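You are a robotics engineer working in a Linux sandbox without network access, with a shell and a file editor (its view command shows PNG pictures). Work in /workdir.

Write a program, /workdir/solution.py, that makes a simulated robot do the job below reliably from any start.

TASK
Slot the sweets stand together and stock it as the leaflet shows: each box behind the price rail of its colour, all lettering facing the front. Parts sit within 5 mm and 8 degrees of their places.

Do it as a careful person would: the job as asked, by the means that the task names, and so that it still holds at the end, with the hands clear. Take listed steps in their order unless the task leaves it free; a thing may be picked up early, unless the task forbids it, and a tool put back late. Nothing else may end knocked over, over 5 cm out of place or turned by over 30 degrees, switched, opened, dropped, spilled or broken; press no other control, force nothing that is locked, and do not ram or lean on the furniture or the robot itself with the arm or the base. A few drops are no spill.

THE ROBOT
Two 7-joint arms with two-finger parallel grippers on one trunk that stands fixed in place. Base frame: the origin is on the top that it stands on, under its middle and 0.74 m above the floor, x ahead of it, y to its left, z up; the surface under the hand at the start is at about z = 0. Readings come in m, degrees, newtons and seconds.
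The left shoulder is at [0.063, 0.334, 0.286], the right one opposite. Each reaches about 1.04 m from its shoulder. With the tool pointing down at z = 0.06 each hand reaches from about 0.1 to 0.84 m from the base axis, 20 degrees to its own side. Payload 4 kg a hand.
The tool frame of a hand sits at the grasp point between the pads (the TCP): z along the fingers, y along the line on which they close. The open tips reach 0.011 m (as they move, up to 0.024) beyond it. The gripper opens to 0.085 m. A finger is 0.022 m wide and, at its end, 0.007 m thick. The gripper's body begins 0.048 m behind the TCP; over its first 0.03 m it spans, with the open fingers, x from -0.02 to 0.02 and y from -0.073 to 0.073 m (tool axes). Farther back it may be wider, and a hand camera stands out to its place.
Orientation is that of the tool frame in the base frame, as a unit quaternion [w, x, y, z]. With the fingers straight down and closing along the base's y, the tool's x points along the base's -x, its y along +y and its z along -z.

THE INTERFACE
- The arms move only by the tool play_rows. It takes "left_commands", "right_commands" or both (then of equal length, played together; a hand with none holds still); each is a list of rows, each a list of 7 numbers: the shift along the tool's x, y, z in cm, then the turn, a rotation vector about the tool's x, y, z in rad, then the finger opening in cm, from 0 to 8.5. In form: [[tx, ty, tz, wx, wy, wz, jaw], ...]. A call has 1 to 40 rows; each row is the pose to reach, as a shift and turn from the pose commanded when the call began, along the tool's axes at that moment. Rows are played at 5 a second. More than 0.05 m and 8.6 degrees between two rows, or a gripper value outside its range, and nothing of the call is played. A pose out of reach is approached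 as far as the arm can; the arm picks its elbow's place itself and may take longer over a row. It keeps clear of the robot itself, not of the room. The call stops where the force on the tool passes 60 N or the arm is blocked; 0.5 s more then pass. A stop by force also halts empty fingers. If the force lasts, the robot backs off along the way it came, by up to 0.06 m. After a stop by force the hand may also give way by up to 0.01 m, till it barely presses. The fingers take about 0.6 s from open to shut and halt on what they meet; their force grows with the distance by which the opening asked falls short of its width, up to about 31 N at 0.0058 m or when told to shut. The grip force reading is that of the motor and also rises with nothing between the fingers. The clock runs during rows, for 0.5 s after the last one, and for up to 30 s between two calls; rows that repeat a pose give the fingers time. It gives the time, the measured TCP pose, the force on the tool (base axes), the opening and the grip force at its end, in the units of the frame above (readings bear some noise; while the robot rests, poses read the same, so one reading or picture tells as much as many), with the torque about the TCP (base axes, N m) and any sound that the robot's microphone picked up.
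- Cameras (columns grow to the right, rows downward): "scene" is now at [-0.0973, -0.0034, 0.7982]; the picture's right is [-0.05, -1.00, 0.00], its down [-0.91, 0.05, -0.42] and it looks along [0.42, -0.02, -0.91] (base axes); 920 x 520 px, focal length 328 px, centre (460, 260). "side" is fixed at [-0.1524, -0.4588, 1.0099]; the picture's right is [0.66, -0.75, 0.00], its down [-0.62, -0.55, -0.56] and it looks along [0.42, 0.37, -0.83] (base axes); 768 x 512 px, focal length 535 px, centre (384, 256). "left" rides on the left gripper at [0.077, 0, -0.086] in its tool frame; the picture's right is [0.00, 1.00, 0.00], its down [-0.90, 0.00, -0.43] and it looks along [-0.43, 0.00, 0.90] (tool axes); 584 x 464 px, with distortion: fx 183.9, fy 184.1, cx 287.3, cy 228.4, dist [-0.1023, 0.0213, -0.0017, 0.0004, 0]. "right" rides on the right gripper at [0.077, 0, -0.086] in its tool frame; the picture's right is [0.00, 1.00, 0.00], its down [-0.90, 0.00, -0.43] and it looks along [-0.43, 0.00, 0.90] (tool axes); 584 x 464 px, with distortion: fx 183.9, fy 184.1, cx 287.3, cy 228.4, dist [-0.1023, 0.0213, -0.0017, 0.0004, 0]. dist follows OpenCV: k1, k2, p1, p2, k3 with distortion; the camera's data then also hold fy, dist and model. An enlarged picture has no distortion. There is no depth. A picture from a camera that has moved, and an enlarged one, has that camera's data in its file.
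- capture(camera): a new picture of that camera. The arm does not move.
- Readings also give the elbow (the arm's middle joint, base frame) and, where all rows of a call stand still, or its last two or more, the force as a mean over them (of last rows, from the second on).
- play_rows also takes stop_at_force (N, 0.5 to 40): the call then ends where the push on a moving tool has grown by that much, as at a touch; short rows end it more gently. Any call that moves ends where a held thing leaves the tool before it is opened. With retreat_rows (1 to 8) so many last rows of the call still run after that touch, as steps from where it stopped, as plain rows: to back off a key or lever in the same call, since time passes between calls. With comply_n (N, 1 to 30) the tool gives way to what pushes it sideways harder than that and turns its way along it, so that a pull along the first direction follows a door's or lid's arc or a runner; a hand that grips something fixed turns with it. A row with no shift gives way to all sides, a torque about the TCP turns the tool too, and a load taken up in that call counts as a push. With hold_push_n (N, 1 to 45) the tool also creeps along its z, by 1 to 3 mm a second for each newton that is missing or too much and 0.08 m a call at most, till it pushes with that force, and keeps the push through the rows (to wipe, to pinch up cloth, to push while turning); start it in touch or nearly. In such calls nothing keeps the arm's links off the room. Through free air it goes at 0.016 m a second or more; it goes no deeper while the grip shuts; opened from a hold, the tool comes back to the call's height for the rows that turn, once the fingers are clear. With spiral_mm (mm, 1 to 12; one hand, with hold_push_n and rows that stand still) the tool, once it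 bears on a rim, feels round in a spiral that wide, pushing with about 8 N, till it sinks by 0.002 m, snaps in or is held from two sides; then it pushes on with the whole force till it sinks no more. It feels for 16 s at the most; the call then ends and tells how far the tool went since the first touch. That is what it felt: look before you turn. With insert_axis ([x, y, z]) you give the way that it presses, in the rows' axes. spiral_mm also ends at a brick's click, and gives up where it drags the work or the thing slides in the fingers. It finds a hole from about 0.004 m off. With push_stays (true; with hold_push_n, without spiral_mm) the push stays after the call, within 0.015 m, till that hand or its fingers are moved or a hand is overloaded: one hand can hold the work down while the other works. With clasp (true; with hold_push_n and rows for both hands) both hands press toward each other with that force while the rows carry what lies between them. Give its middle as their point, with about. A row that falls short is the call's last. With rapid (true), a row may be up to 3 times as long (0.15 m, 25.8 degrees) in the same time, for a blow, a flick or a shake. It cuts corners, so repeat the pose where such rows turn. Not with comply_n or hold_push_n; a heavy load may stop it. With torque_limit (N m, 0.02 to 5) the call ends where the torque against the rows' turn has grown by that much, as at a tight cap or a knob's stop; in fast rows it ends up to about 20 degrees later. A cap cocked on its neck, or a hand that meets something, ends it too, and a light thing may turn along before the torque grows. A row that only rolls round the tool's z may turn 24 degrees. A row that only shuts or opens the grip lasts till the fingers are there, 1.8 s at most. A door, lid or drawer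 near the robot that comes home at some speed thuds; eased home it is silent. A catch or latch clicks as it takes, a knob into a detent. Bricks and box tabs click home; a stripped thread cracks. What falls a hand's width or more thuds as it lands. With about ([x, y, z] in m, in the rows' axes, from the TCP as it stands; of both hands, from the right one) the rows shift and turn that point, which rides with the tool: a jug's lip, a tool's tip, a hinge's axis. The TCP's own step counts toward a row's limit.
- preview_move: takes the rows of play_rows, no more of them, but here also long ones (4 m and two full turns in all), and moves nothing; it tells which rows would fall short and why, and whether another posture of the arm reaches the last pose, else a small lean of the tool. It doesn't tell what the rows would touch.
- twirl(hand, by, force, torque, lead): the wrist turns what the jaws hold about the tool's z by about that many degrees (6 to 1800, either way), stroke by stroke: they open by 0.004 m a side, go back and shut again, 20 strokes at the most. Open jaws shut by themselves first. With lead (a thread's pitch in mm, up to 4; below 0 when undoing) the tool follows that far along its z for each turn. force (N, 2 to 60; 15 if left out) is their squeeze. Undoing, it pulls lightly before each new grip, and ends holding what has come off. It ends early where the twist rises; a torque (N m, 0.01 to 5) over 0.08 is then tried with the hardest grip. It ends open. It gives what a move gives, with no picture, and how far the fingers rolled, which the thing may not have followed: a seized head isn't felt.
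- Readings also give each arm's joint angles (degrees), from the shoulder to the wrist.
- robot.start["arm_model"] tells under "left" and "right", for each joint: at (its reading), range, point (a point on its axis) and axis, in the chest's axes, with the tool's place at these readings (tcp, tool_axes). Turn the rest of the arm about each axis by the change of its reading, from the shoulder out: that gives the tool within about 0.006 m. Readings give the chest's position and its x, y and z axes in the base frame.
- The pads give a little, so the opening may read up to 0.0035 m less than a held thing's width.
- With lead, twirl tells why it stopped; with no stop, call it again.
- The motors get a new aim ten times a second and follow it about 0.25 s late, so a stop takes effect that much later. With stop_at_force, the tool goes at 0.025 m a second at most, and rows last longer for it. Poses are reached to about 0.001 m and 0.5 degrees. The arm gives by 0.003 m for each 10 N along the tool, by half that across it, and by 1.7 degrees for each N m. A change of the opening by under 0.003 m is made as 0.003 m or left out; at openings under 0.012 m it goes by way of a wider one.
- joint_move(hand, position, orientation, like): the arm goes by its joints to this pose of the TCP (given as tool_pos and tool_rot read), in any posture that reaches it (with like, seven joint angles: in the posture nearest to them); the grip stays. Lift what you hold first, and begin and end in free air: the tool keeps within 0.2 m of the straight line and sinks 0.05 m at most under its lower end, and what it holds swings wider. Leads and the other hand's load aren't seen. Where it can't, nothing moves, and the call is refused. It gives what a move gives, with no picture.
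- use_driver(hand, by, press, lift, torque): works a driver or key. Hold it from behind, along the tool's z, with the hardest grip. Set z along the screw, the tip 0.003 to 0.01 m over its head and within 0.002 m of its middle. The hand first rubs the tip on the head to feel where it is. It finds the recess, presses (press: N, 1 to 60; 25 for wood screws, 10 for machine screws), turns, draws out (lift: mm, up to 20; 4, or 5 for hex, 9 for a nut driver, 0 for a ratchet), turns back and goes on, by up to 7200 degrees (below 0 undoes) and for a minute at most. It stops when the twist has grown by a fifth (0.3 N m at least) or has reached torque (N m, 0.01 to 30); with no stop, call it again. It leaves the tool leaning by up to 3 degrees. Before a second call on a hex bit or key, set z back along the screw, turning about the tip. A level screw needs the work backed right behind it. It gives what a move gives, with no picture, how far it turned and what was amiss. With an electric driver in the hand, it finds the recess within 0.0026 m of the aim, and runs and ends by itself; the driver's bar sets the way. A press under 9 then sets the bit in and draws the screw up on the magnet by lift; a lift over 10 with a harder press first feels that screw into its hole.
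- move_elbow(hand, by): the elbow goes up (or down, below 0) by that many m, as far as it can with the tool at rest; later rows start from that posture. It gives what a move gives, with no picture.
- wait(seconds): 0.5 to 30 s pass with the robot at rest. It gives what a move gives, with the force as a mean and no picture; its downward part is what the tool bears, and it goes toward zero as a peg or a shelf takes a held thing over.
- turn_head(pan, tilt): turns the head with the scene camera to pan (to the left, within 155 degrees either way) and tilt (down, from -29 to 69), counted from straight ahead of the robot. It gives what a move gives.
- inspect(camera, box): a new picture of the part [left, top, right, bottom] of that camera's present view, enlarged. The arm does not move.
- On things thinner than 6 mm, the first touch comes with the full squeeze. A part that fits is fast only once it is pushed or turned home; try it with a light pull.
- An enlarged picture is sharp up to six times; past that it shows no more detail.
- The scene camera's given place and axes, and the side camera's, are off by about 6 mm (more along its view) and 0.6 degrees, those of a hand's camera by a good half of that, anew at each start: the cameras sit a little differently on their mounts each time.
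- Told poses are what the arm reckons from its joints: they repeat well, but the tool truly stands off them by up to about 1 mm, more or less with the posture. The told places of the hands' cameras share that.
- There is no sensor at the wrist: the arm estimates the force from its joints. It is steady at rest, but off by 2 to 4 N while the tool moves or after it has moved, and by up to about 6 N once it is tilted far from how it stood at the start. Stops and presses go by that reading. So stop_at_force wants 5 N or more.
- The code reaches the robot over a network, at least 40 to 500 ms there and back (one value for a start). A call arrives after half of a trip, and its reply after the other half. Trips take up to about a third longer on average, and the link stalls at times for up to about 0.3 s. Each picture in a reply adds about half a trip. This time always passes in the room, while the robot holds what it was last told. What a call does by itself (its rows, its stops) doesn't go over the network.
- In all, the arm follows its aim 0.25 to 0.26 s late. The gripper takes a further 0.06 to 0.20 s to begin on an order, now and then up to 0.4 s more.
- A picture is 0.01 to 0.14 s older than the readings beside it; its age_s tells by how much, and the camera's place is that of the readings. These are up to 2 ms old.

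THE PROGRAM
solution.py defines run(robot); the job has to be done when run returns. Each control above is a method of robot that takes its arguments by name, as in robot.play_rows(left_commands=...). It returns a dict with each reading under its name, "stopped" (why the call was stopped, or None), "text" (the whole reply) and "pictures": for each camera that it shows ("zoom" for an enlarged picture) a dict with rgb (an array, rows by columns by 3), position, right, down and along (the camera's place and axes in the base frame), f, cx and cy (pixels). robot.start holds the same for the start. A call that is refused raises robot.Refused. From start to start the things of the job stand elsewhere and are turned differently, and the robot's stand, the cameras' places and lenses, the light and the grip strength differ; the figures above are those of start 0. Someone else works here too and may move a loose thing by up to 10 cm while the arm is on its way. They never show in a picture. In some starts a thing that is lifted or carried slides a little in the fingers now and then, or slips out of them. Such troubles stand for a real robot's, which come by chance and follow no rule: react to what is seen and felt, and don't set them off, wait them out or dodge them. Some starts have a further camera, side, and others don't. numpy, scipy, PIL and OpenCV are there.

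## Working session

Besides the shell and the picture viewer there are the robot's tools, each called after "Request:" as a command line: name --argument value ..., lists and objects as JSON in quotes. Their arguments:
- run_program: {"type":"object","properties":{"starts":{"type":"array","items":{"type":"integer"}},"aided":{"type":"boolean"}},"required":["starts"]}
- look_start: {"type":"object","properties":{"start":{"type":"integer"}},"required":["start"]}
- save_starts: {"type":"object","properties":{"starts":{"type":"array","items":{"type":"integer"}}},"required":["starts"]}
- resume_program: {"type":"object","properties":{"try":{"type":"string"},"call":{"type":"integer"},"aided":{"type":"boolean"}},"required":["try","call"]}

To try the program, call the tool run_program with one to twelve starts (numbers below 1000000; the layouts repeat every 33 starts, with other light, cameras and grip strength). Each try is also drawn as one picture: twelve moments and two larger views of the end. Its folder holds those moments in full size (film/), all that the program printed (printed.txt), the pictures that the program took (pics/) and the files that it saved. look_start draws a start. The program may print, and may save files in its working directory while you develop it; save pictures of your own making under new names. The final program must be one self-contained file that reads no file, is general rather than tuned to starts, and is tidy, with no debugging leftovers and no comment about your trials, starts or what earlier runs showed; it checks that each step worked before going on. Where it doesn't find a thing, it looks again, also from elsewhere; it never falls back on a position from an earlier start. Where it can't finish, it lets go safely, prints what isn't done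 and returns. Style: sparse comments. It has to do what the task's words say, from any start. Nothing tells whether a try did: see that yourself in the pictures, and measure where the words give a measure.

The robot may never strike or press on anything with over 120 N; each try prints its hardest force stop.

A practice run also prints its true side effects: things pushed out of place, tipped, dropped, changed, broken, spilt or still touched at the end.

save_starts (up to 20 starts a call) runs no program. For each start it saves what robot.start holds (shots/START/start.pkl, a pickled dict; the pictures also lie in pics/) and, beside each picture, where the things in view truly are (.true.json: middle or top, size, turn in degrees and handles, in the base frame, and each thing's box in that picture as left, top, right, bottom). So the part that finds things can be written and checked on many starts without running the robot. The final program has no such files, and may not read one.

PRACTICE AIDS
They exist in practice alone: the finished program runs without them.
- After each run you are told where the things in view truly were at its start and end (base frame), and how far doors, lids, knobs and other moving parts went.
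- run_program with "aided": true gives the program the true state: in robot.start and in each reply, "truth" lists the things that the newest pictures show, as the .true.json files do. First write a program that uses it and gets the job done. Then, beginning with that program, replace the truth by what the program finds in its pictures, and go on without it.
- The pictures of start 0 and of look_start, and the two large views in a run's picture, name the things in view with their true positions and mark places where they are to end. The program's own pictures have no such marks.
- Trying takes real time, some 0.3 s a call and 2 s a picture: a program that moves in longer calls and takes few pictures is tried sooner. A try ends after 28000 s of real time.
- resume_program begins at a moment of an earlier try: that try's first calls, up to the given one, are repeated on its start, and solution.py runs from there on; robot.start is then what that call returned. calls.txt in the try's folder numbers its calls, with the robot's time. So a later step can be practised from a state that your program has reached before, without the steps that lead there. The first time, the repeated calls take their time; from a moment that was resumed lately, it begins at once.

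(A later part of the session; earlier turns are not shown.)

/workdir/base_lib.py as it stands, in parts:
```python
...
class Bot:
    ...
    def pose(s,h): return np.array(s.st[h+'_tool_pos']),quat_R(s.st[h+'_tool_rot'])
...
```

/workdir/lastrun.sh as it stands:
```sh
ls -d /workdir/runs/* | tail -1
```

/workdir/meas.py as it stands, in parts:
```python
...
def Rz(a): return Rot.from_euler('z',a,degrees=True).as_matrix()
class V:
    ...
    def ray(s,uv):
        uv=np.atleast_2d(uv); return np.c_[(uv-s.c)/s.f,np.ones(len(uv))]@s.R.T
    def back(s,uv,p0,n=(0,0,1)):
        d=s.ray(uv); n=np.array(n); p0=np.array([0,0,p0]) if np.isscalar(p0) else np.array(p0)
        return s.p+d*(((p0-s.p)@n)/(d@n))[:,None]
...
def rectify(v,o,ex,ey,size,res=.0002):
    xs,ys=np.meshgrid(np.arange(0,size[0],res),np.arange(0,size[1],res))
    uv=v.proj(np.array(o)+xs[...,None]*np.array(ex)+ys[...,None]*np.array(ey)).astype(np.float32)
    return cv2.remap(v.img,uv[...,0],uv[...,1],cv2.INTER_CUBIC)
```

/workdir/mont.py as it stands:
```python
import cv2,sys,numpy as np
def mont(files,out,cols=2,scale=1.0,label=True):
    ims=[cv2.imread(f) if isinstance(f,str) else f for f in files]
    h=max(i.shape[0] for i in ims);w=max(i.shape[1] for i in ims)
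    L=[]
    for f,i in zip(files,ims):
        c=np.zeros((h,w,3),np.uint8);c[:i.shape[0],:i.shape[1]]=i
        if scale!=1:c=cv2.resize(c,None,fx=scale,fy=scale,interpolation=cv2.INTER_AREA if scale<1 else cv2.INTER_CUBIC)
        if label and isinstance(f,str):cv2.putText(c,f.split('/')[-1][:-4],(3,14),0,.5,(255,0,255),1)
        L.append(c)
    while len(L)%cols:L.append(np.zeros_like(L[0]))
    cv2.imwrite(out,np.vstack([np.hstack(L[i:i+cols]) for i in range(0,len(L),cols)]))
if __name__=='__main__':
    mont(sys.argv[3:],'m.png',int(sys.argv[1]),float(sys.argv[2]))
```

```bash
cd /workdir; R=$(sh lastrun.sh); tail -n +3 $R/log.txt | tr -s ' '
```

```text
start cmd [0. 0. 0. 0. 0. 0.] err [-0.1 -0.5 0.4 0.23 0.34 -0.11] [32.4, 25.5, -6.2, 94.5, 3.0, 60.5, 140.5] [-0.1, 2.0, 1.5]
wait cmd [0. 0. 0. 0. 0. 0.] err [ 0.1 -0.3 0.2 0.11 0.34 0. ] [32.3, 25.5, -6.3, 94.5, 3.0, 60.5, 140.6] [-0.1, 2.0, 1.6]
wait cmd [0. 0. 0. 0. 0. 0.] err [ 0.1 -0.3 0.2 0.11 0.34 0. ] [32.3, 25.5, -6.3, 94.5, 3.0, 60.5, 140.6] [-0.2, 1.9, 1.6]
wait cmd [0. 0. 0. 0. 0. 0.] err [ 0.1 -0.3 0.2 0.11 0.34 0. ] [32.3, 25.5, -6.3, 94.5, 3.0, 60.5, 140.6] [-0.2, 1.9, 1.6]
zero cmd [0. 0. 0. 0. 0. 0.] err [ 0.1 -0.3 0.2 0.11 0.34 0. ] [32.3, 25.5, -6.3, 94.5, 3.0, 60.5, 140.6] [-0.3, 2.0, 1.6]
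zero cmd [0. 0. 0. 0. 0. 0.] err [ 0.1 -0.3 0.2 0.11 0.34 0. ] [32.3, 25.5, -6.3, 94.5, 3.0, 60.5, 140.6] [-0.2, 1.9, 1.6]
 cmd [0.3 0. 0. 0. 0. 0. ] err [-0.2 -0.3 0.2 0.11 0.34 0. ] [32.3, 25.5, -6.3, 94.5, 3.0, 60.5, 140.6] [-0.1, 1.9, 1.6]
 cmd [0.6 0. 0. 0. 0. 0. ] err [0.4 0.1 0.5 0.11 0.34 0. ] [32.2, 25.6, -6.3, 94.3, 3.0, 60.6, 140.7] [-0.4, 1.8, 1.6]
 cmd [0.9 0. 0. 0. 0. 0. ] err [-0.1 0. 0.3 0.11 0.34 0. ] [32.2, 25.6, -6.3, 94.3, 3.0, 60.6, 140.7] [-0.4, 1.8, 1.6]
 cmd [1.2 0. 0. 0. 0. 0. ] err [-0.4 0. 0.4 0.11 0.34 0. ] [32.2, 25.6, -6.3, 94.3, 3.0, 60.6, 140.7] [-0.4, 1.7, 1.6]
 cmd [1.5 0. 0. 0. 0. 0. ] err [0.5 0. 0.4 0.11 0.34 0. ] [32.2, 25.7, -6.3, 94.2, 3.0, 60.6, 140.8] [0.0, 2.0, 1.4]
 cmd [1.8 0. 0. 0. 0. 0. ] err [ 0.1 -0.1 0.2 0.11 0.34 0. ] [32.2, 25.7, -6.3, 94.2, 3.0, 60.6, 140.8] [-0.1, 2.1, 1.3]
 cmd [2.1 0. 0. 0. 0. 0. ] err [-0.2 -0.1 0.3 0.11 0.34 -0.11] [32.2, 25.7, -6.3, 94.2, 3.0, 60.6, 140.7] [-0.1, 2.0, 1.3]
 cmd [1.8 0. 0. 0. 0. 0. ] err [ 0.1 -0.1 0.3 0.11 0.34 0. ] [32.2, 25.7, -6.3, 94.2, 3.0, 60.6, 140.8] [-0.1, 2.1, 1.4]
 cmd [1.5 0. 0. 0. 0. 0. ] err [ 0.4 -0.1 0.3 0.11 0.34 0. ] [32.2, 25.7, -6.3, 94.2, 3.0, 60.6, 140.8] [-0.2, 2.1, 1.3]
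 cmd [1.2 0. 0. 0. 0. 0. ] err [-0.2 0.2 -0.1 0.23 0. 0. ] [32.4, 25.5, -6.2, 94.6, 3.3, 60.2, 140.3] [0.0, 1.6, 0.5]
 cmd [0.9 0. 0. 0. 0. 0. ] err [ 0.1 0.2 -0.1 0.23 -0.11 0. ] [32.5, 25.4, -6.2, 94.7, 3.3, 60.0, 140.3] [-0.4, 1.4, 1.0]
 cmd [0.6 0. 0. 0. 0. 0. ] err [ 0.5 0.2 -0.1 0.23 -0.11 0. ] [32.5, 25.4, -6.2, 94.7, 3.3, 60.1, 140.3] [-0.5, 1.4, 0.9]
 cmd [0.3 0. 0. 0. 0. 0. ] err [-0.4 0. -0.1 0.23 -0.11 0. ] [32.6, 25.3, -6.2, 94.9, 3.3, 60.0, 140.2] [-0.2, 1.7, 1.2]
 cmd [0.3 0. 0. 0. 0. 0.15] err [-0.2 0.1 0. 0.23 -0.11 -0.15] [32.5, 25.3, -6.2, 94.9, 3.3, 60.0, 140.2] [-0.2, 1.5, 1.0]
 cmd [0.3 0. 0. 0. 0. 0.3] err [-0.2 0.1 -0.1 0.23 -0.11 -0.3 ] [32.5, 25.3, -6.2, 94.9, 3.3, 60.0, 140.2] [-0.3, 1.6, 1.1]
 cmd [0.3 0. 0. 0. 0. 0.45] err [-0.3 0.1 -0.1 0.23 -0.11 0.01] [32.6, 25.3, -6.1, 94.9, 3.3, 60.0, 139.7] [-0.4, 1.3, 1.3]
 cmd [0.3 0. 0. 0. 0. 0.6] err [-0.3 0.1 -0.1 0.23 -0.11 -0.14] [32.6, 25.3, -6.1, 94.9, 3.3, 60.0, 139.7] [-0.2, 1.4, 1.4]
 cmd [0.3 0. 0. 0. 0. 0.75] err [-0.3 0.1 -0.1 0.23 -0.11 -0.29] [32.6, 25.3, -6.1, 94.9, 3.3, 60.0, 139.7] [-0.4, 1.3, 1.3]
 cmd [0.3 0. 0. 0. 0. 0.9] err [-0.3 0.1 -0.2 0.23 -0.11 0.13] [32.7, 25.3, -6.0, 94.9, 3.2, 60.0, 139.3] [0.0, 1.7, 1.1]
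 cmd [0.3 0. 0. 0. 0. 1.05] err [-0.3 0.1 -0.2 0.23 -0.11 -0.02] [32.7, 25.3, -6.0, 94.9, 3.2, 60.0, 139.3] [0.1, 1.7, 1.1]
 cmd [0.3 0. 0. 0. 0. 0.9] err [-0.3 0.1 -0.2 0.23 -0.11 0.13] [32.7, 25.3, -6.0, 94.9, 3.2, 60.0, 139.3] [0.0, 1.7, 1.1]
 cmd [0.3 0. 0. 0. 0. 0.75] err [-0.3 0.1 -0.2 0.23 -0.11 0.28] [32.7, 25.3, -6.0, 94.9, 3.2, 60.0, 139.3] [0.1, 1.6, 1.2]
 cmd [0.3 0. 0. 0. 0. 0.6] err [-0.3 0.1 -0.2 0.23 -0.11 -0.14] [32.6, 25.3, -6.2, 94.9, 3.3, 60.0, 139.7] [0.5, 1.5, 1.1]
 cmd [0.3 0. 0. 0. 0. 0.45] err [-0.3 0.1 -0.2 0.23 -0.11 0.01] [32.6, 25.3, -6.1, 94.9, 3.3, 60.0, 139.7] [0.5, 1.5, 1.1]
 cmd [0.3 0. 0. 0. 0. 0.3] err [-0.3 0.1 -0.2 0.23 -0.11 0.16] [32.6, 25.3, -6.1, 94.9, 3.3, 60.0, 139.7] [0.5, 1.6, 1.1]
 cmd [0.3 0. 0. 0. 0. 0.15] err [-0.3 0.1 -0.2 0.23 -0.11 0.31] [32.6, 25.3, -6.1, 94.9, 3.3, 60.0, 139.7] [0.4, 1.6, 1.1]
 cmd [0.3 0. 0. 0. 0.15 0.15] err [-0.1 0.1 -0.2 0.23 0.19 -0.04] [32.3, 25.5, -6.4, 94.6, 3.1, 60.4, 140.3] [1.0, 1.7, 2.2]
 cmd [0.3 0. 0. 0. 0.3 0.15] err [-0.5 0. 0.1 0.23 -0.07 -0.04] [32.4, 25.5, -6.3, 94.6, 3.2, 60.3, 140.2] [0.4, 1.6, 2.4]
 cmd [0.3 0. 0. 0. 0.45 0.15] err [-0.5 0. 0.1 0.23 -0.22 -0.04] [32.4, 25.5, -6.3, 94.6, 3.2, 60.3, 140.2] [0.4, 1.6, 2.4]
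 cmd [0.3 0. 0. 0. 0.6 0.15] err [ 0.1 -0.3 0.2 0.11 -0.03 -0.04] [32.0, 25.7, -6.5, 94.2, 2.8, 60.9, 140.7] [-0.5, 1.2, 2.4]
 cmd [0.3 0. 0. 0. 0.75 0.15] err [ 0. -0.2 0. 0.11 -0.06 -0.04] [32.0, 25.7, -6.4, 94.2, 2.8, 60.9, 140.7] [-0.5, 1.0, 2.4]
down cmd [ 0.3 0. -4. 0. 0.75 0.15] err [-0.2 -0.1 0.3 0.11 -0.06 -0.04] [32.0, 26.0, -6.5, 94.5, 2.9, 60.3, 140.6] [-0.6, 0.9, 2.4]
down cmd [ 0.3 0. -8. 0. 0.75 0.15] err [ 0.1 0. 0.2 0.11 -0.06 -0.04] [32.0, 26.3, -6.5, 94.9, 3.0, 59.6, 140.5] [0.1, 0.3, 2.6]
down cmd [ 0.3 0. -12. 0. 0.75 0.15] err [ 0. 0. -0.4 0.11 -0.06 -0.04] [32.0, 26.6, -6.5, 95.3, 3.0, 58.9, 140.5] [-1.0, 0.7, 2.7]
down cmd [ 0.3 0. -16. 0. 0.75 0.15] err [ 0.1 -0.1 0.3 0.11 -0.06 -0.04] [32.0, 26.9, -6.6, 95.6, 3.1, 58.3, 140.4] [-0.7, 1.1, 2.4]
down cmd [ 0.3 0. -20. 0. 0.75 0.15] err [-0.3 -0.3 -0.2 0.11 -0.06 -0.04] [32.0, 27.2, -6.6, 96.0, 3.2, 57.6, 140.3] [0.2, 1.0, 2.2]
down cmd [ 0.3 0. -24. 0. 0.75 0.15] err [-0.6 0.1 -0.4 0.11 -0.06 -0.04] [32.0, 27.5, -6.6, 96.4, 3.3, 56.9, 140.2] [-0.2, 1.0, 2.5]
downhold cmd [ 0.3 0. -44. 0. 0.75 0.15] err [-0.6 -0.4 -0. 0.11 -0.06 -0.04] [31.9, 29.1, -6.7, 98.1, 3.7, 53.7, 139.9] [0.3, 2.0, 2.0]
downhold cmd [ 0.3 0. -64. 0. 0.75 0.15] err [-0.5 -0.1 0.3 0.11 -0.06 -0.04] [31.9, 30.7, -6.8, 99.6, 4.1, 50.5, 139.5] [0.7, -0.4, 1.8]
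wait cmd [ 0.3 0. -64. 0. 0.75 0.15] err [-0.5 -0.1 0.3 0.11 -0.06 -0.04] [31.9, 30.7, -6.8, 99.6, 4.1, 50.5, 139.5] [0.5, -0.3, 1.9]
wait cmd [ 0.3 0. -64. 0. 0.75 0.15] err [-0.5 -0.1 0.3 0.11 -0.06 -0.04] [31.9, 30.7, -6.8, 99.6, 4.1, 50.5, 139.5] [0.5, -0.3, 1.9]
force cmd [ 0.3 0. -69. 0. 0.75 0.15] err [-1.2 0.3 0.1 0.11 -0.06 -0.04] [31.9, 31.2, -6.8, 100.0, 4.2, 49.7, 139.4] [0.8, 0.4, 2.0]
force cmd [ 0.3 0. -74. 0. 0.75 0.15] err [-1.3 0.1 -0.1 0.11 -0.06 -0.04] [31.9, 31.6, -6.9, 100.4, 4.4, 48.9, 139.3] [2.0, 0.7, 1.7]
force cmd [ 0.3 0. -79. 0. 0.75 0.15] err [-0.7 -0.1 -0.3 0.11 -0.06 -0.04] [31.9, 32.2, -6.9, 100.6, 4.5, 48.1, 139.2] [1.0, 1.0, 2.1]
```

```bash
cd /workdir
cat > m_room.py <<'E'
from meas import *
from mont import mont
from m_hand import grid
import sys
ims=[]
for s in (9,19,12,0):
    v=V(f'shots/{s}/pics/000_scene')
    im=rectify(v,[.95,.95,0],[0,-1,0],[-1,0,0],(1.95,1.2),.0022)
    for y in np.arange(-.9,.91,.1):
        u=int((.95-y)/.0022); cv2.line(im,(u,0),(u,6),(0,255,255)); cv2.putText(im,'%.1f'%y,(u-10,18),0,.35,(0,0,255))
        for x in np.arange(-.2,.91,.1): cv2.circle(im,(u,int((.95-x)/.0022)),1,(0,255,255),-1); cv2.putText(im,'%.1f'%x,(0,int((.95-x)/.0022)),0,.35,(0,0,255))
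    ims.append(im)
mont(ims,'m.png',2)
def tri(s,a,b):
    A=V(f'shots/{s}/pics/000_scene');B=V(f'shots/{s}/pics/000_side'); d1=A.ray(np.array(a))[0];d2=B.ray(np.array(b))[0]
    t=np.linalg.lstsq(np.c_[d1,-d2],B.p-A.p,rcond=None)[0]; return np.round((A.p+d1*t[0])*1000),np.round((B.p+d2*t[1])*1000)
k=1/.95
def S(u,v,row): return (u*k,(v-494*row)*k)
def D(u,v,row): return ((u-874)*k,(v-494*row)*k)
print('mast tip',tri(19,S(381,844,1),D(1250,864,1)),tri(19,S(357,855,1),D(1232,880,1)))
print('carton',tri(19,S(411,560,1),D(1227,567,1)),tri(19,S(439,590,1),D(1268,592,1)))
print('leaflet',tri(19,S(289,560,1),D(1115,585,1)),tri(19,S(340,674,1),D(1162,693,1)))
print('leaflet9',tri(9,S(416,140,0),D(1143,285,0)))
v=V('shots/9/pics/000_side')
print('pole',v.back(np.array([D(1363,108,0),D(1400,5,0),D(1308,160,0),D(1318,183,0)]),[0,0,0],(0,1,0))*1000)
v=V('shots/19/pics/000_side')
print('pole',v.back(np.array([D(1290,910,1),D(1530,858,1),D(1600,820,1),D(1304,940,1)]),[0,0,0],(0,1,0))*1000)
v=V('shots/9/pics/000_side'); print('leaf',v.back(np.array([D(1143,285,0),D(1078,485,0),D(946,481,0)]),0)*1000, v.p, v.ray(np.array(D(891,369,0))))
v=V('runs/004_start7/pics/046_zoom'); print((v.back(np.array([[135,272],[455,274],[482,0],[108,0]]),.016)-[.412,-.248,0])@Rz(-4)*1000)
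v=V('runs/004_start7/pics/059_zoom'); print((v.back(np.array([[1347-1168,1050-924],[1519-1168,1255-924],[1744-1168,1112-924]]),.016)-[.412,-.248,0])@Rz(-4)*1000)
E
python3 m_room.py; awk 'NR>1{print $2-p,$0}{p=$2}' runs/005*/calls.txt | grep joint
```

```text
mast tip (array([ 75., -28.,  72.]), array([ 79., -29.,  72.])) (array([77., 19., 97.]), array([73., 20., 96.]))
carton (array([ 688., -501.,  128.]), array([ 685., -493.,  119.])) (array([ 516., -477.,  157.]), array([ 517., -478.,  159.]))
leaflet (array([ 664., -178.,  278.]), array([ 658., -168.,  266.])) (array([ 564., -172.,  -13.]), array([ 563., -172.,  -15.]))
leaflet9 (array([470., 335.,   3.]), array([480., 332.,   9.]))
pole [[-45.98   0.   246.68]
 [-89.08   0.   472.81]
 [ 75.78   0.   111.22]
 [ 42.57   0.    41.51]]
pole [[ -40.9     0.    195.98]
 [-155.32    0.    716.16]
 [-157.15    0.    772.21]
 [ -82.26    0.    123.88]]
leaf [[482.01 322.36  -0.  ]
 [538.68 740.66   0.  ]
 [730.97 721.41   0.  ]] [0.33 1.08 0.7 ] [[ 0.68 -0.68 -0.82]]
[[ 100.42 -125.35   16.  ]
 [ 101.24  128.33   16.  ]
 [ -82.71  125.26   16.  ]
 [ -82.23 -125.13   16.  ]]
[[ 102.25 -128.47   16.  ]
 [  95.12  123.59   16.  ]
 [-155.37  120.96   16.  ]]
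11.2 17 31.1 s joint_move
4.9 18 36.0 s joint_move
```

View /workdir/m.png

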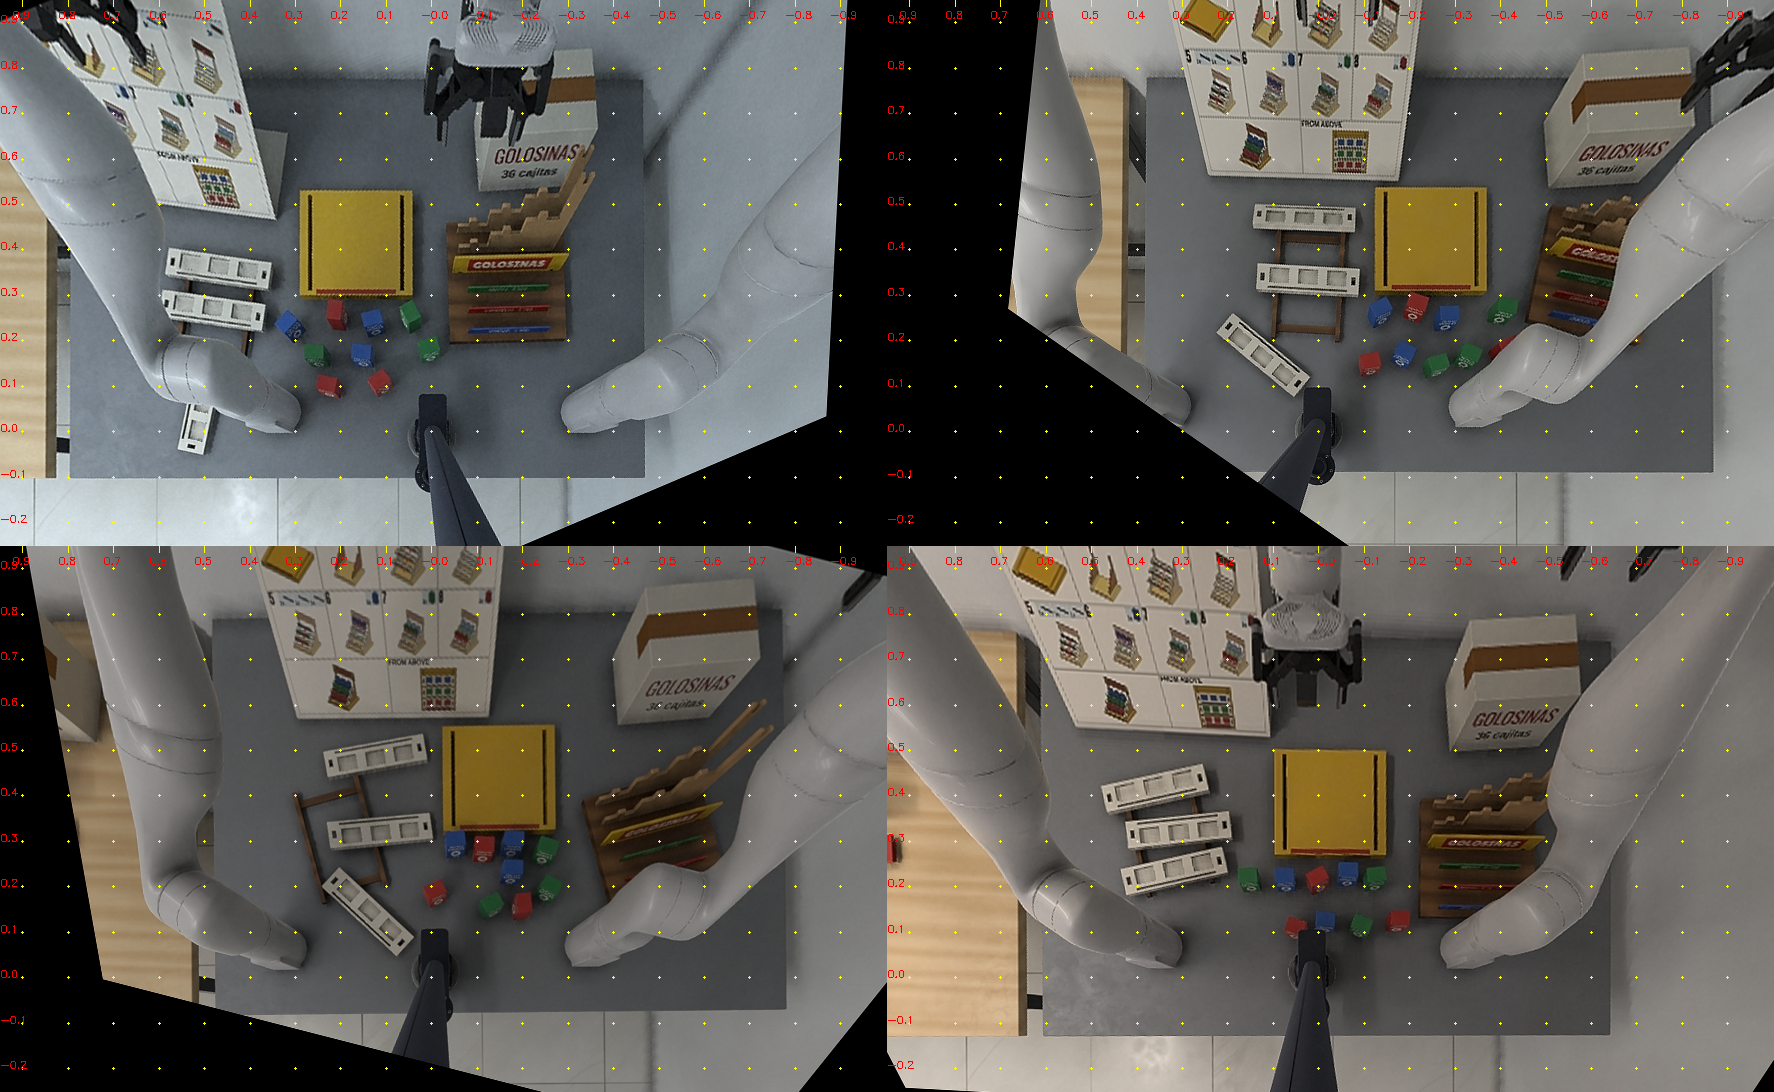

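```bash
cd /workdir && ls && cat base_lib.py && cat meas.py && cat tr.py
```

```text
base_lib.py
lastrun.sh
lay.py
m.png
m0.png
m1.png
m18.png
m9.png
m_base.py
m_hand.py
m_room.py
m_shelf.py
m_side.py
m_side2.py
m_side3.py
meas.py
mont.py
pics
runs
shots
solution.py
start0
tr.py
xb.pkl
import numpy as np, cv2, time, pickle
from scipy.spatial.transform import Rotation as Rot
def quat_R(q): return Rot.from_quat([q[1],q[2],q[3],q[0]]).as_matrix()
def R_quat(R):
    q=Rot.from_matrix(R).as_quat(); return [float(x) for x in (q[3],q[0],q[1],q[2])]
def Rz(a): return Rot.from_euler('z',a,degrees=True).as_matrix()
def Ry(a): return Rot.from_euler('y',a,degrees=True).as_matrix()
def Rx(a): return Rot.from_euler('x',a,degrees=True).as_matrix()
DOWN=np.diag([-1.,1,-1])
LOG=open('log.txt','w')
def log(*a): print(*a,file=LOG,flush=True)
CAM_P=np.array([.077,0,-.086]); CAM_R=np.array([[0,1,0],[-.903,0,-.43],[-.43,0,.903]]).T
def corners(c,s,yaw=0): return np.array(c)+(np.array([[i,j,k] for i in(-.5,.5) for j in(-.5,.5) for k in(-.5,.5)])*s)@Rz(yaw).T
class Bot:
    def __init__(s,robot):
        s.r=robot; s.st=robot.start; s.n=0
        s.jaw={h:min(8.5,s.st[h+'_grip_width']*100) for h in('left','right')}
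    def pose(s,h): return np.array(s.st[h+'_tool_pos']),quat_R(s.st[h+'_tool_rot'])
    def call(s,n,**k):
        t=time.time(); r=getattr(s.r,n)(**k); s.n+=1
        if 'left_tool_pos' in r: s.st=r
        log(s.n,n,{a:b for a,b in k.items() if 'commands' not in a},'wall %.1f'%(time.time()-t),'t',r.get('t'),r.get('stopped'))
        for c,p in r.get('pictures',{}).items():
            pickle.dump(dict(pic={a:b for a,b in p.items() if a!='rgb'},cam=k.get('camera'),st={a:b for a,b in s.st.items() if a not in('pictures','text','arm_model')}),open('%03d.pkl'%s.n,'wb'))
        return r
    def move(s,h,p,R,jaw=None,v=.045,**k):
        p0,R0=s.pose(h)
        if jaw is not None:s.jaw[h]=jaw
        d=R0.T@(np.array(p)-p0); w=Rot.from_matrix(R0.T@R).as_rotvec()
        n=int(max(1,np.ceil(np.linalg.norm(d)/v),np.ceil(np.degrees(np.linalg.norm(w))/8)))
        rows=[[*map(float,d*100*(i+1)/n),*map(float,w*(i+1)/n),s.jaw[h]] for i in range(n)]
        r=s.call('play_rows',**{h+'_commands':rows},**k)
        p1,R1=s.pose(h)
        log('   err',np.round((p1-p)*1000,1),np.round(np.degrees(Rot.from_matrix(R1@R.T).as_rotvec()),2),'F',r[h+'_ft_force'],'q',r[h+'_joint angles'],r[h+'_grip_width'],r[h+'_gripper_force'])
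        return r
    def look(s,h,P):
        p,R=s.pose(h); c=(np.array(P)-p-R@CAM_P)@(R@CAM_R)
        uv=cv2.projectPoints(c,np.zeros(3),np.zeros(3),np.array([[183.9,0,287.3],[0,184.1,228.4],[0,0,1]]),np.array([-.1023,.0213,-.0017,.0004,0]))[0][:,0]
        a=np.clip(uv.min(0)-4,0,[583,463]);b=np.clip(uv.max(0)+4,0,[583,463])
        return s.call('inspect',camera=h,box=[int(a[0]),int(a[1]),int(b[0]),int(b[1])])
    def aim(s,h,target,dist,yaw=0,pitch=0,roll=0):
        R=Rz(yaw)@Ry(pitch)@Rx(roll)@DOWN
        cp=np.array(target)-dist*(R@CAM_R@np.array([0,-.3,.954]))
        s.move(h,cp-R@CAM_P,R)
def hat(a): return np.array([[0,-a[2],a[1]],[a[2],0,-a[0]],[-a[1],a[0],0]])
class Kin:
    def __init__(s,st,h):
        m=st['arm_model'][h]; o=np.array(st['chest position']); C=np.array(st['chest axes']).T
        s.q0=np.radians(m['at']); s.lim=np.radians(m['range']); s.pt=np.array(m['point'])@C.T+o
        s.ax=np.array(m['axis'])@C.T; s.ax/=np.linalg.norm(s.ax,axis=1)[:,None]
        s.tcp=C@m['tcp']+o; s.R0=Rot.from_matrix(C@np.array(m['tool_axes']).T).as_matrix()
        s.K=[hat(a) for a in s.ax]
    def fk(s,q):
        R=np.eye(3);t=np.zeros(3);P=[];A=[]
        for i,d in enumerate(q-s.q0):
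            P.append(R@s.pt[i]+t);A.append(R@s.ax[i]); K=s.K[i]
            R=R@(np.eye(3)+np.sin(d)*K+(1-np.cos(d))*K@K); t=P[-1]-R@s.pt[i]
        return R@s.tcp+t,R@s.R0,np.array(P),np.array(A)
    def ik(s,p,R,q,n=60):
        q=np.array(q,float)
        for _ in range(n):
            x,Q,P,A=s.fk(q); e=np.r_[p-x,.3*Rot.from_matrix(R@Q.T).as_rotvec()]
            if np.linalg.norm(e)<1e-4: return q
            J=np.r_[np.cross(A,x-P).T,.3*A.T]
            d=J.T@np.linalg.solve(J@J.T+1e-4*np.eye(6),e); q=q+d*min(1,.4/abs(d).max())
            q=(q+np.pi)%(2*np.pi)-np.pi
def jmove(b,h,p,R):
    k=Kin(b.r.start,h); best=None
    az=-np.arctan2(p[1]-k.pt[1][1],p[0]-k.pt[1][0])
    for q7 in(-2,0,2):
      for q5 in(-1,0,1):
        q=k.ik(np.array(p),R,[az,.4,0,1.5,q5,1.2,q7])
        if q is None or (q<k.lim[:,0]).any() or (q>k.lim[:,1]).any(): continue
        c=q[2]**2+.2*q[4]**2
        if best is None or c<best[0]: best=(c,q)
    r=b.call('joint_move',hand=h,position=[float(x) for x in p],orientation=R_quat(R),like=np.degrees(best[1]).round(1).tolist())
    log('   q',r[h+'_joint angles'],np.round((b.pose(h)[0]-p)*1000,1))
def campose(cp,target,tilt_up=15):
    """tool pose that puts the hand camera at cp with target above the picture's middle"""
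    d=np.array(target)-cp; yaw=np.degrees(np.arctan2(d[1],d[0])); el=np.degrees(np.arctan2(np.hypot(d[0],d[1]),-d[2]))
    R=Rz(yaw)@Ry(-(el-25.5+tilt_up))@DOWN
    return np.array(cp)-R@CAM_P,R
import numpy as np,cv2,json,glob,pickle
from scipy.spatial.transform import Rotation as Rot
from scipy.optimize import least_squares
from scipy.ndimage import map_coordinates
def Rz(a): return Rot.from_euler('z',a,degrees=True).as_matrix()
class V:
    def __init__(s,f):
        s.name=f; d=json.load(open(f+'.json')); s.img=cv2.imread(f+'.png'); s.p0=np.array(d['position'])
        u,_,v=np.linalg.svd(np.array([d['right'],d['down'],d['along']]).T); s.R0=u@v
        s.f=d['f'];s.c=np.array([d['cx'],d['cy']]); s.set(np.zeros(6))
        s.fl=cv2.GaussianBlur(s.img.astype(np.float32),(0,0),.8)
    def set(s,x): s.R=s.R0@Rot.from_rotvec(x[3:]).as_matrix(); s.p=s.p0+s.R0@x[:3]
    def proj(s,P):
        c=(P-s.p)@s.R; return c[...,:2]/c[...,2:]*s.f+s.c
    def ray(s,uv):
        uv=np.atleast_2d(uv); return np.c_[(uv-s.c)/s.f,np.ones(len(uv))]@s.R.T
    def back(s,uv,p0,n=(0,0,1)):
        d=s.ray(uv); n=np.array(n); p0=np.array([0,0,p0]) if np.isscalar(p0) else np.array(p0)
        return s.p+d*(((p0-s.p)@n)/(d@n))[:,None]
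def match(v,A,B,t,L):
    P=A[:,None]+(B-A)[:,None]*t[None,:,None]
    uv=v.proj(P); d=v.proj(B)-v.proj(A); d/=np.linalg.norm(d,axis=1)[:,None]; n=np.c_[-d[:,1],d[:,0]]
    n=np.broadcast_to(n[:,None],uv.shape).reshape(-1,2); uv=uv.reshape(-1,2)
    o=np.arange(-L-1,L+1.01,.5); S=uv[:,None]+n[:,None]*o[None,:,None]
    pr=np.stack([map_coordinates(v.fl[...,k],[S[...,1],S[...,0]],order=1,mode='nearest') for k in range(3)],-1)
    g=np.linalg.norm(pr[:,2:]-pr[:,:-2],axis=-1); o=o[1:-1]
    k=np.clip(np.argmax(g*np.exp(-.5*(o/L)**2),1),1,len(o)-2); i=np.arange(len(k))
    for _ in range(2): k=np.clip(k+np.argmax(np.c_[g[i,k-1],g[i,k],g[i,k+1]],1)-1,1,len(o)-2)
    a,b,c=g[i,k-1],g[i,k],g[i,k+1]; off=o[k]+.5*np.clip(.5*(a-c)/np.minimum(a-2*b+c,-1e-6),-1,1)
    h,w=v.img.shape[:2]; ok=(b>4)&(uv>3).all(1)&(uv[:,0]<w-4)&(uv[:,1]<h-4)
    return uv+n*off[:,None],n,ok
def fit(views,model,x0,Ls=(14,10,6,4,3,2),prior=None,nt=12,setcam=None):
    x=np.array(x0,float); t=np.linspace(.12,.88,nt)
    for L in Ls:
        setcam(x); A,B=model(x); M=[match(v,A,B,t,L) for v in views]
        def res(x):
            setcam(x); A,B=model(x); P=(A[:,None]+(B-A)[:,None]*t[None,:,None]).reshape(-1,3)
            r=[(((v.proj(P)-q)*n).sum(1))[ok] for v,(q,n,ok) in zip(views,M)]
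            return np.concatenate(r+([prior(x)] if prior else []))
        o=least_squares(res,x,loss='cauchy',f_scale=max(.4,L/5),x_scale=1e-3); x=o.x
    setcam(x); print('median res',np.median(abs(o.fun)),len(o.fun))
    return x
def draw(v,A,B,s=2):
    im=cv2.resize(v.img,None,fx=s,fy=s,interpolation=cv2.INTER_CUBIC)
    for a,b in zip(v.proj(A),v.proj(B)): cv2.line(im,tuple(np.int32(((a+.5)*s-.5)*16)),tuple(np.int32(((b+.5)*s-.5)*16)),(255,0,255),1,cv2.LINE_AA,4)
    return im
def rect(x0,x1,y0,y1,z):
    P=np.array([[x0,y0,z],[x1,y0,z],[x1,y1,z],[x0,y1,z]]); return P,np.roll(P,-1,0)
def cat(*l): return np.vstack([a for a,b in l]),np.vstack([b for a,b in l])
def rectify(v,o,ex,ey,size,res=.0002):
    xs,ys=np.meshgrid(np.arange(0,size[0],res),np.arange(0,size[1],res))
    uv=v.proj(np.array(o)+xs[...,None]*np.array(ex)+ys[...,None]*np.array(ey)).astype(np.float32)
    return cv2.remap(v.img,uv[...,0],uv[...,1],cv2.INTER_CUBIC)
import json,glob,sys
def truth(s):
    out={}
    for f in glob.glob(f'shots/{s}/pics/*.true.json'):
        for t in json.load(open(f))['things']:
            out[(t['name'],tuple(t['centre']))]=t
    return sorted(out.values(),key=lambda t:(t['name'],t['centre']))
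if __name__=='__main__':
    for s in sys.argv[1:]:
        print('--',s)
        for t in truth(s): print({k:v for k,v in t.items() if k not in('box','tilt')} if len(sys.argv)<3 else f"{t['name']:18s} {t['centre']} {t['yaw']} {t['foot_top_z']}")
```

View /workdir/start0/pics/000_scene.png

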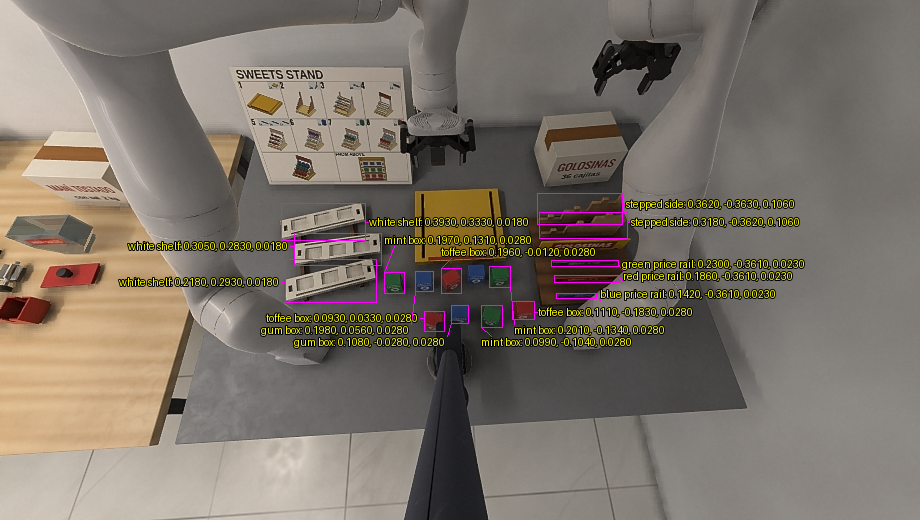

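View /workdir/start0/pics/000_side.png

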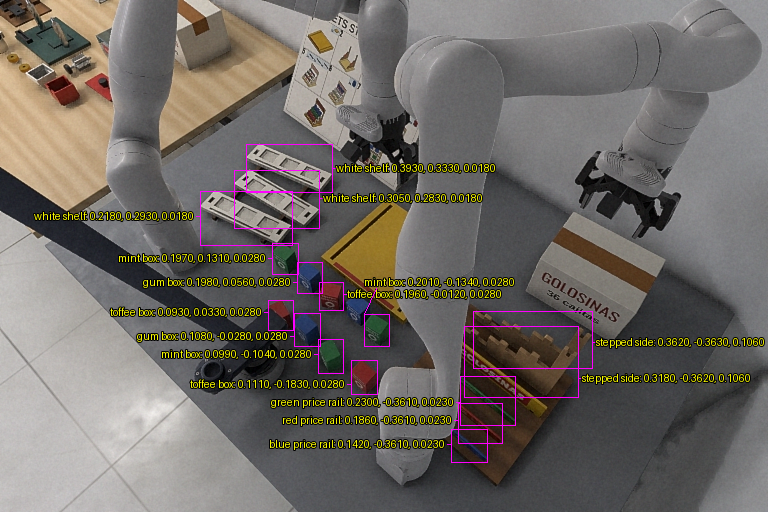

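```bash
cd /workdir && cat mont.py lay.py && ls runs runs/006* runs/006*/pics | head -100; python3 - <<'E'
import cv2,numpy as np,json
from meas import *
ims=[]
for s in range(20):
    import glob
    f=[x[:-4] for x in glob.glob(f'shots/{s}/pics/*scene.png')][0]
    v=V(f)
    im=rectify(v,[.62,.7,.02],[0,-1,0],[-1,0,0],(1.5,.72),.003)
    cv2.putText(im,str(s),(3,20),0,.7,(0,255,255),2)
    ims.append(im[:240,:500])
cv2.imwrite('m.png',np.vstack([np.hstack(ims[i:i+4]) for i in range(0,20,4)]))
E
```

```text
import cv2,sys,numpy as np
def mont(files,out,cols=2,scale=1.0,label=True):
    ims=[cv2.imread(f) if isinstance(f,str) else f for f in files]
    h=max(i.shape[0] for i in ims);w=max(i.shape[1] for i in ims)
    L=[]
    for f,i in zip(files,ims):
        c=np.zeros((h,w,3),np.uint8);c[:i.shape[0],:i.shape[1]]=i
        if scale!=1:c=cv2.resize(c,None,fx=scale,fy=scale,interpolation=cv2.INTER_AREA if scale<1 else cv2.INTER_CUBIC)
        if label and isinstance(f,str):cv2.putText(c,f.split('/')[-1][:-4],(3,14),0,.5,(255,0,255),1)
        L.append(c)
    while len(L)%cols:L.append(np.zeros_like(L[0]))
    cv2.imwrite(out,np.vstack([np.hstack(L[i:i+cols]) for i in range(0,len(L),cols)]))
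if __name__=='__main__':
    mont(sys.argv[3:],'m.png',int(sys.argv[1]),float(sys.argv[2]))
import pickle,numpy as np,cv2
from tr import truth
def back(p,uv,z):
    d=p['along']+np.outer((uv[:,0]-p['cx'])/p['f'],p['right'])+np.outer((uv[:,1]-p['cy'])/p['f'],p['down'])
    return p['position']+d*((z-p['position'][2])/d[:,2])[:,None]
for s in range(20):
    p=pickle.load(open(f'shots/{s}/start.pkl','rb'))['pictures']['scene']
    h=cv2.cvtColor(p['rgb'],cv2.COLOR_RGB2HSV)
    m=((h[...,0]>17)&(h[...,0]<32)&(h[...,1]>170)).astype(np.uint8)
    n,l,st,c=cv2.connectedComponentsWithStats(cv2.morphologyEx(m,cv2.MORPH_CLOSE,np.ones((5,5))))
    k=1+np.argmax(st[1:,4]); v,u=np.nonzero(l==k)
    P=back(p,np.c_[u,v],.02)
    (x,y),(a,b),an=cv2.minAreaRect((P[:,:2]*1000).astype(np.float32))
    an=(an+45)%90-45
    T=truth(s); g=lambda n:[t for t in T if n in t['name']]
    print(s,f'base {x:.0f} {y:.0f} {a:.0f}x{b:.0f} {an:.0f} | blue',[(t['centre'][:2],t['yaw']) for t in g('blue')],'| sh',[(*t['centre'][:2],int(t['yaw']),t['tilt']) for t in g('shelf')], '| bx x',min(t['centre'][0] for t in g('box')),'y',min(t['centre'][1] for t in g('box')),max(t['centre'][1] for t in g('box')),set(t['yaw'] for t in g('rail')+g('side')),set(t['tilt'] for t in g('box')))
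runs:
002_start0
003_start0
004_start7
005_start7
006_start7

runs/006_start7:
calls.txt
film
film.png
log.txt
pics
printed.txt
solution.py

runs/006_start7/pics:
000_left.json
000_left.png
000_right.json
000_right.png
000_scene.json
000_scene.png
000_side.json
000_side.png
```

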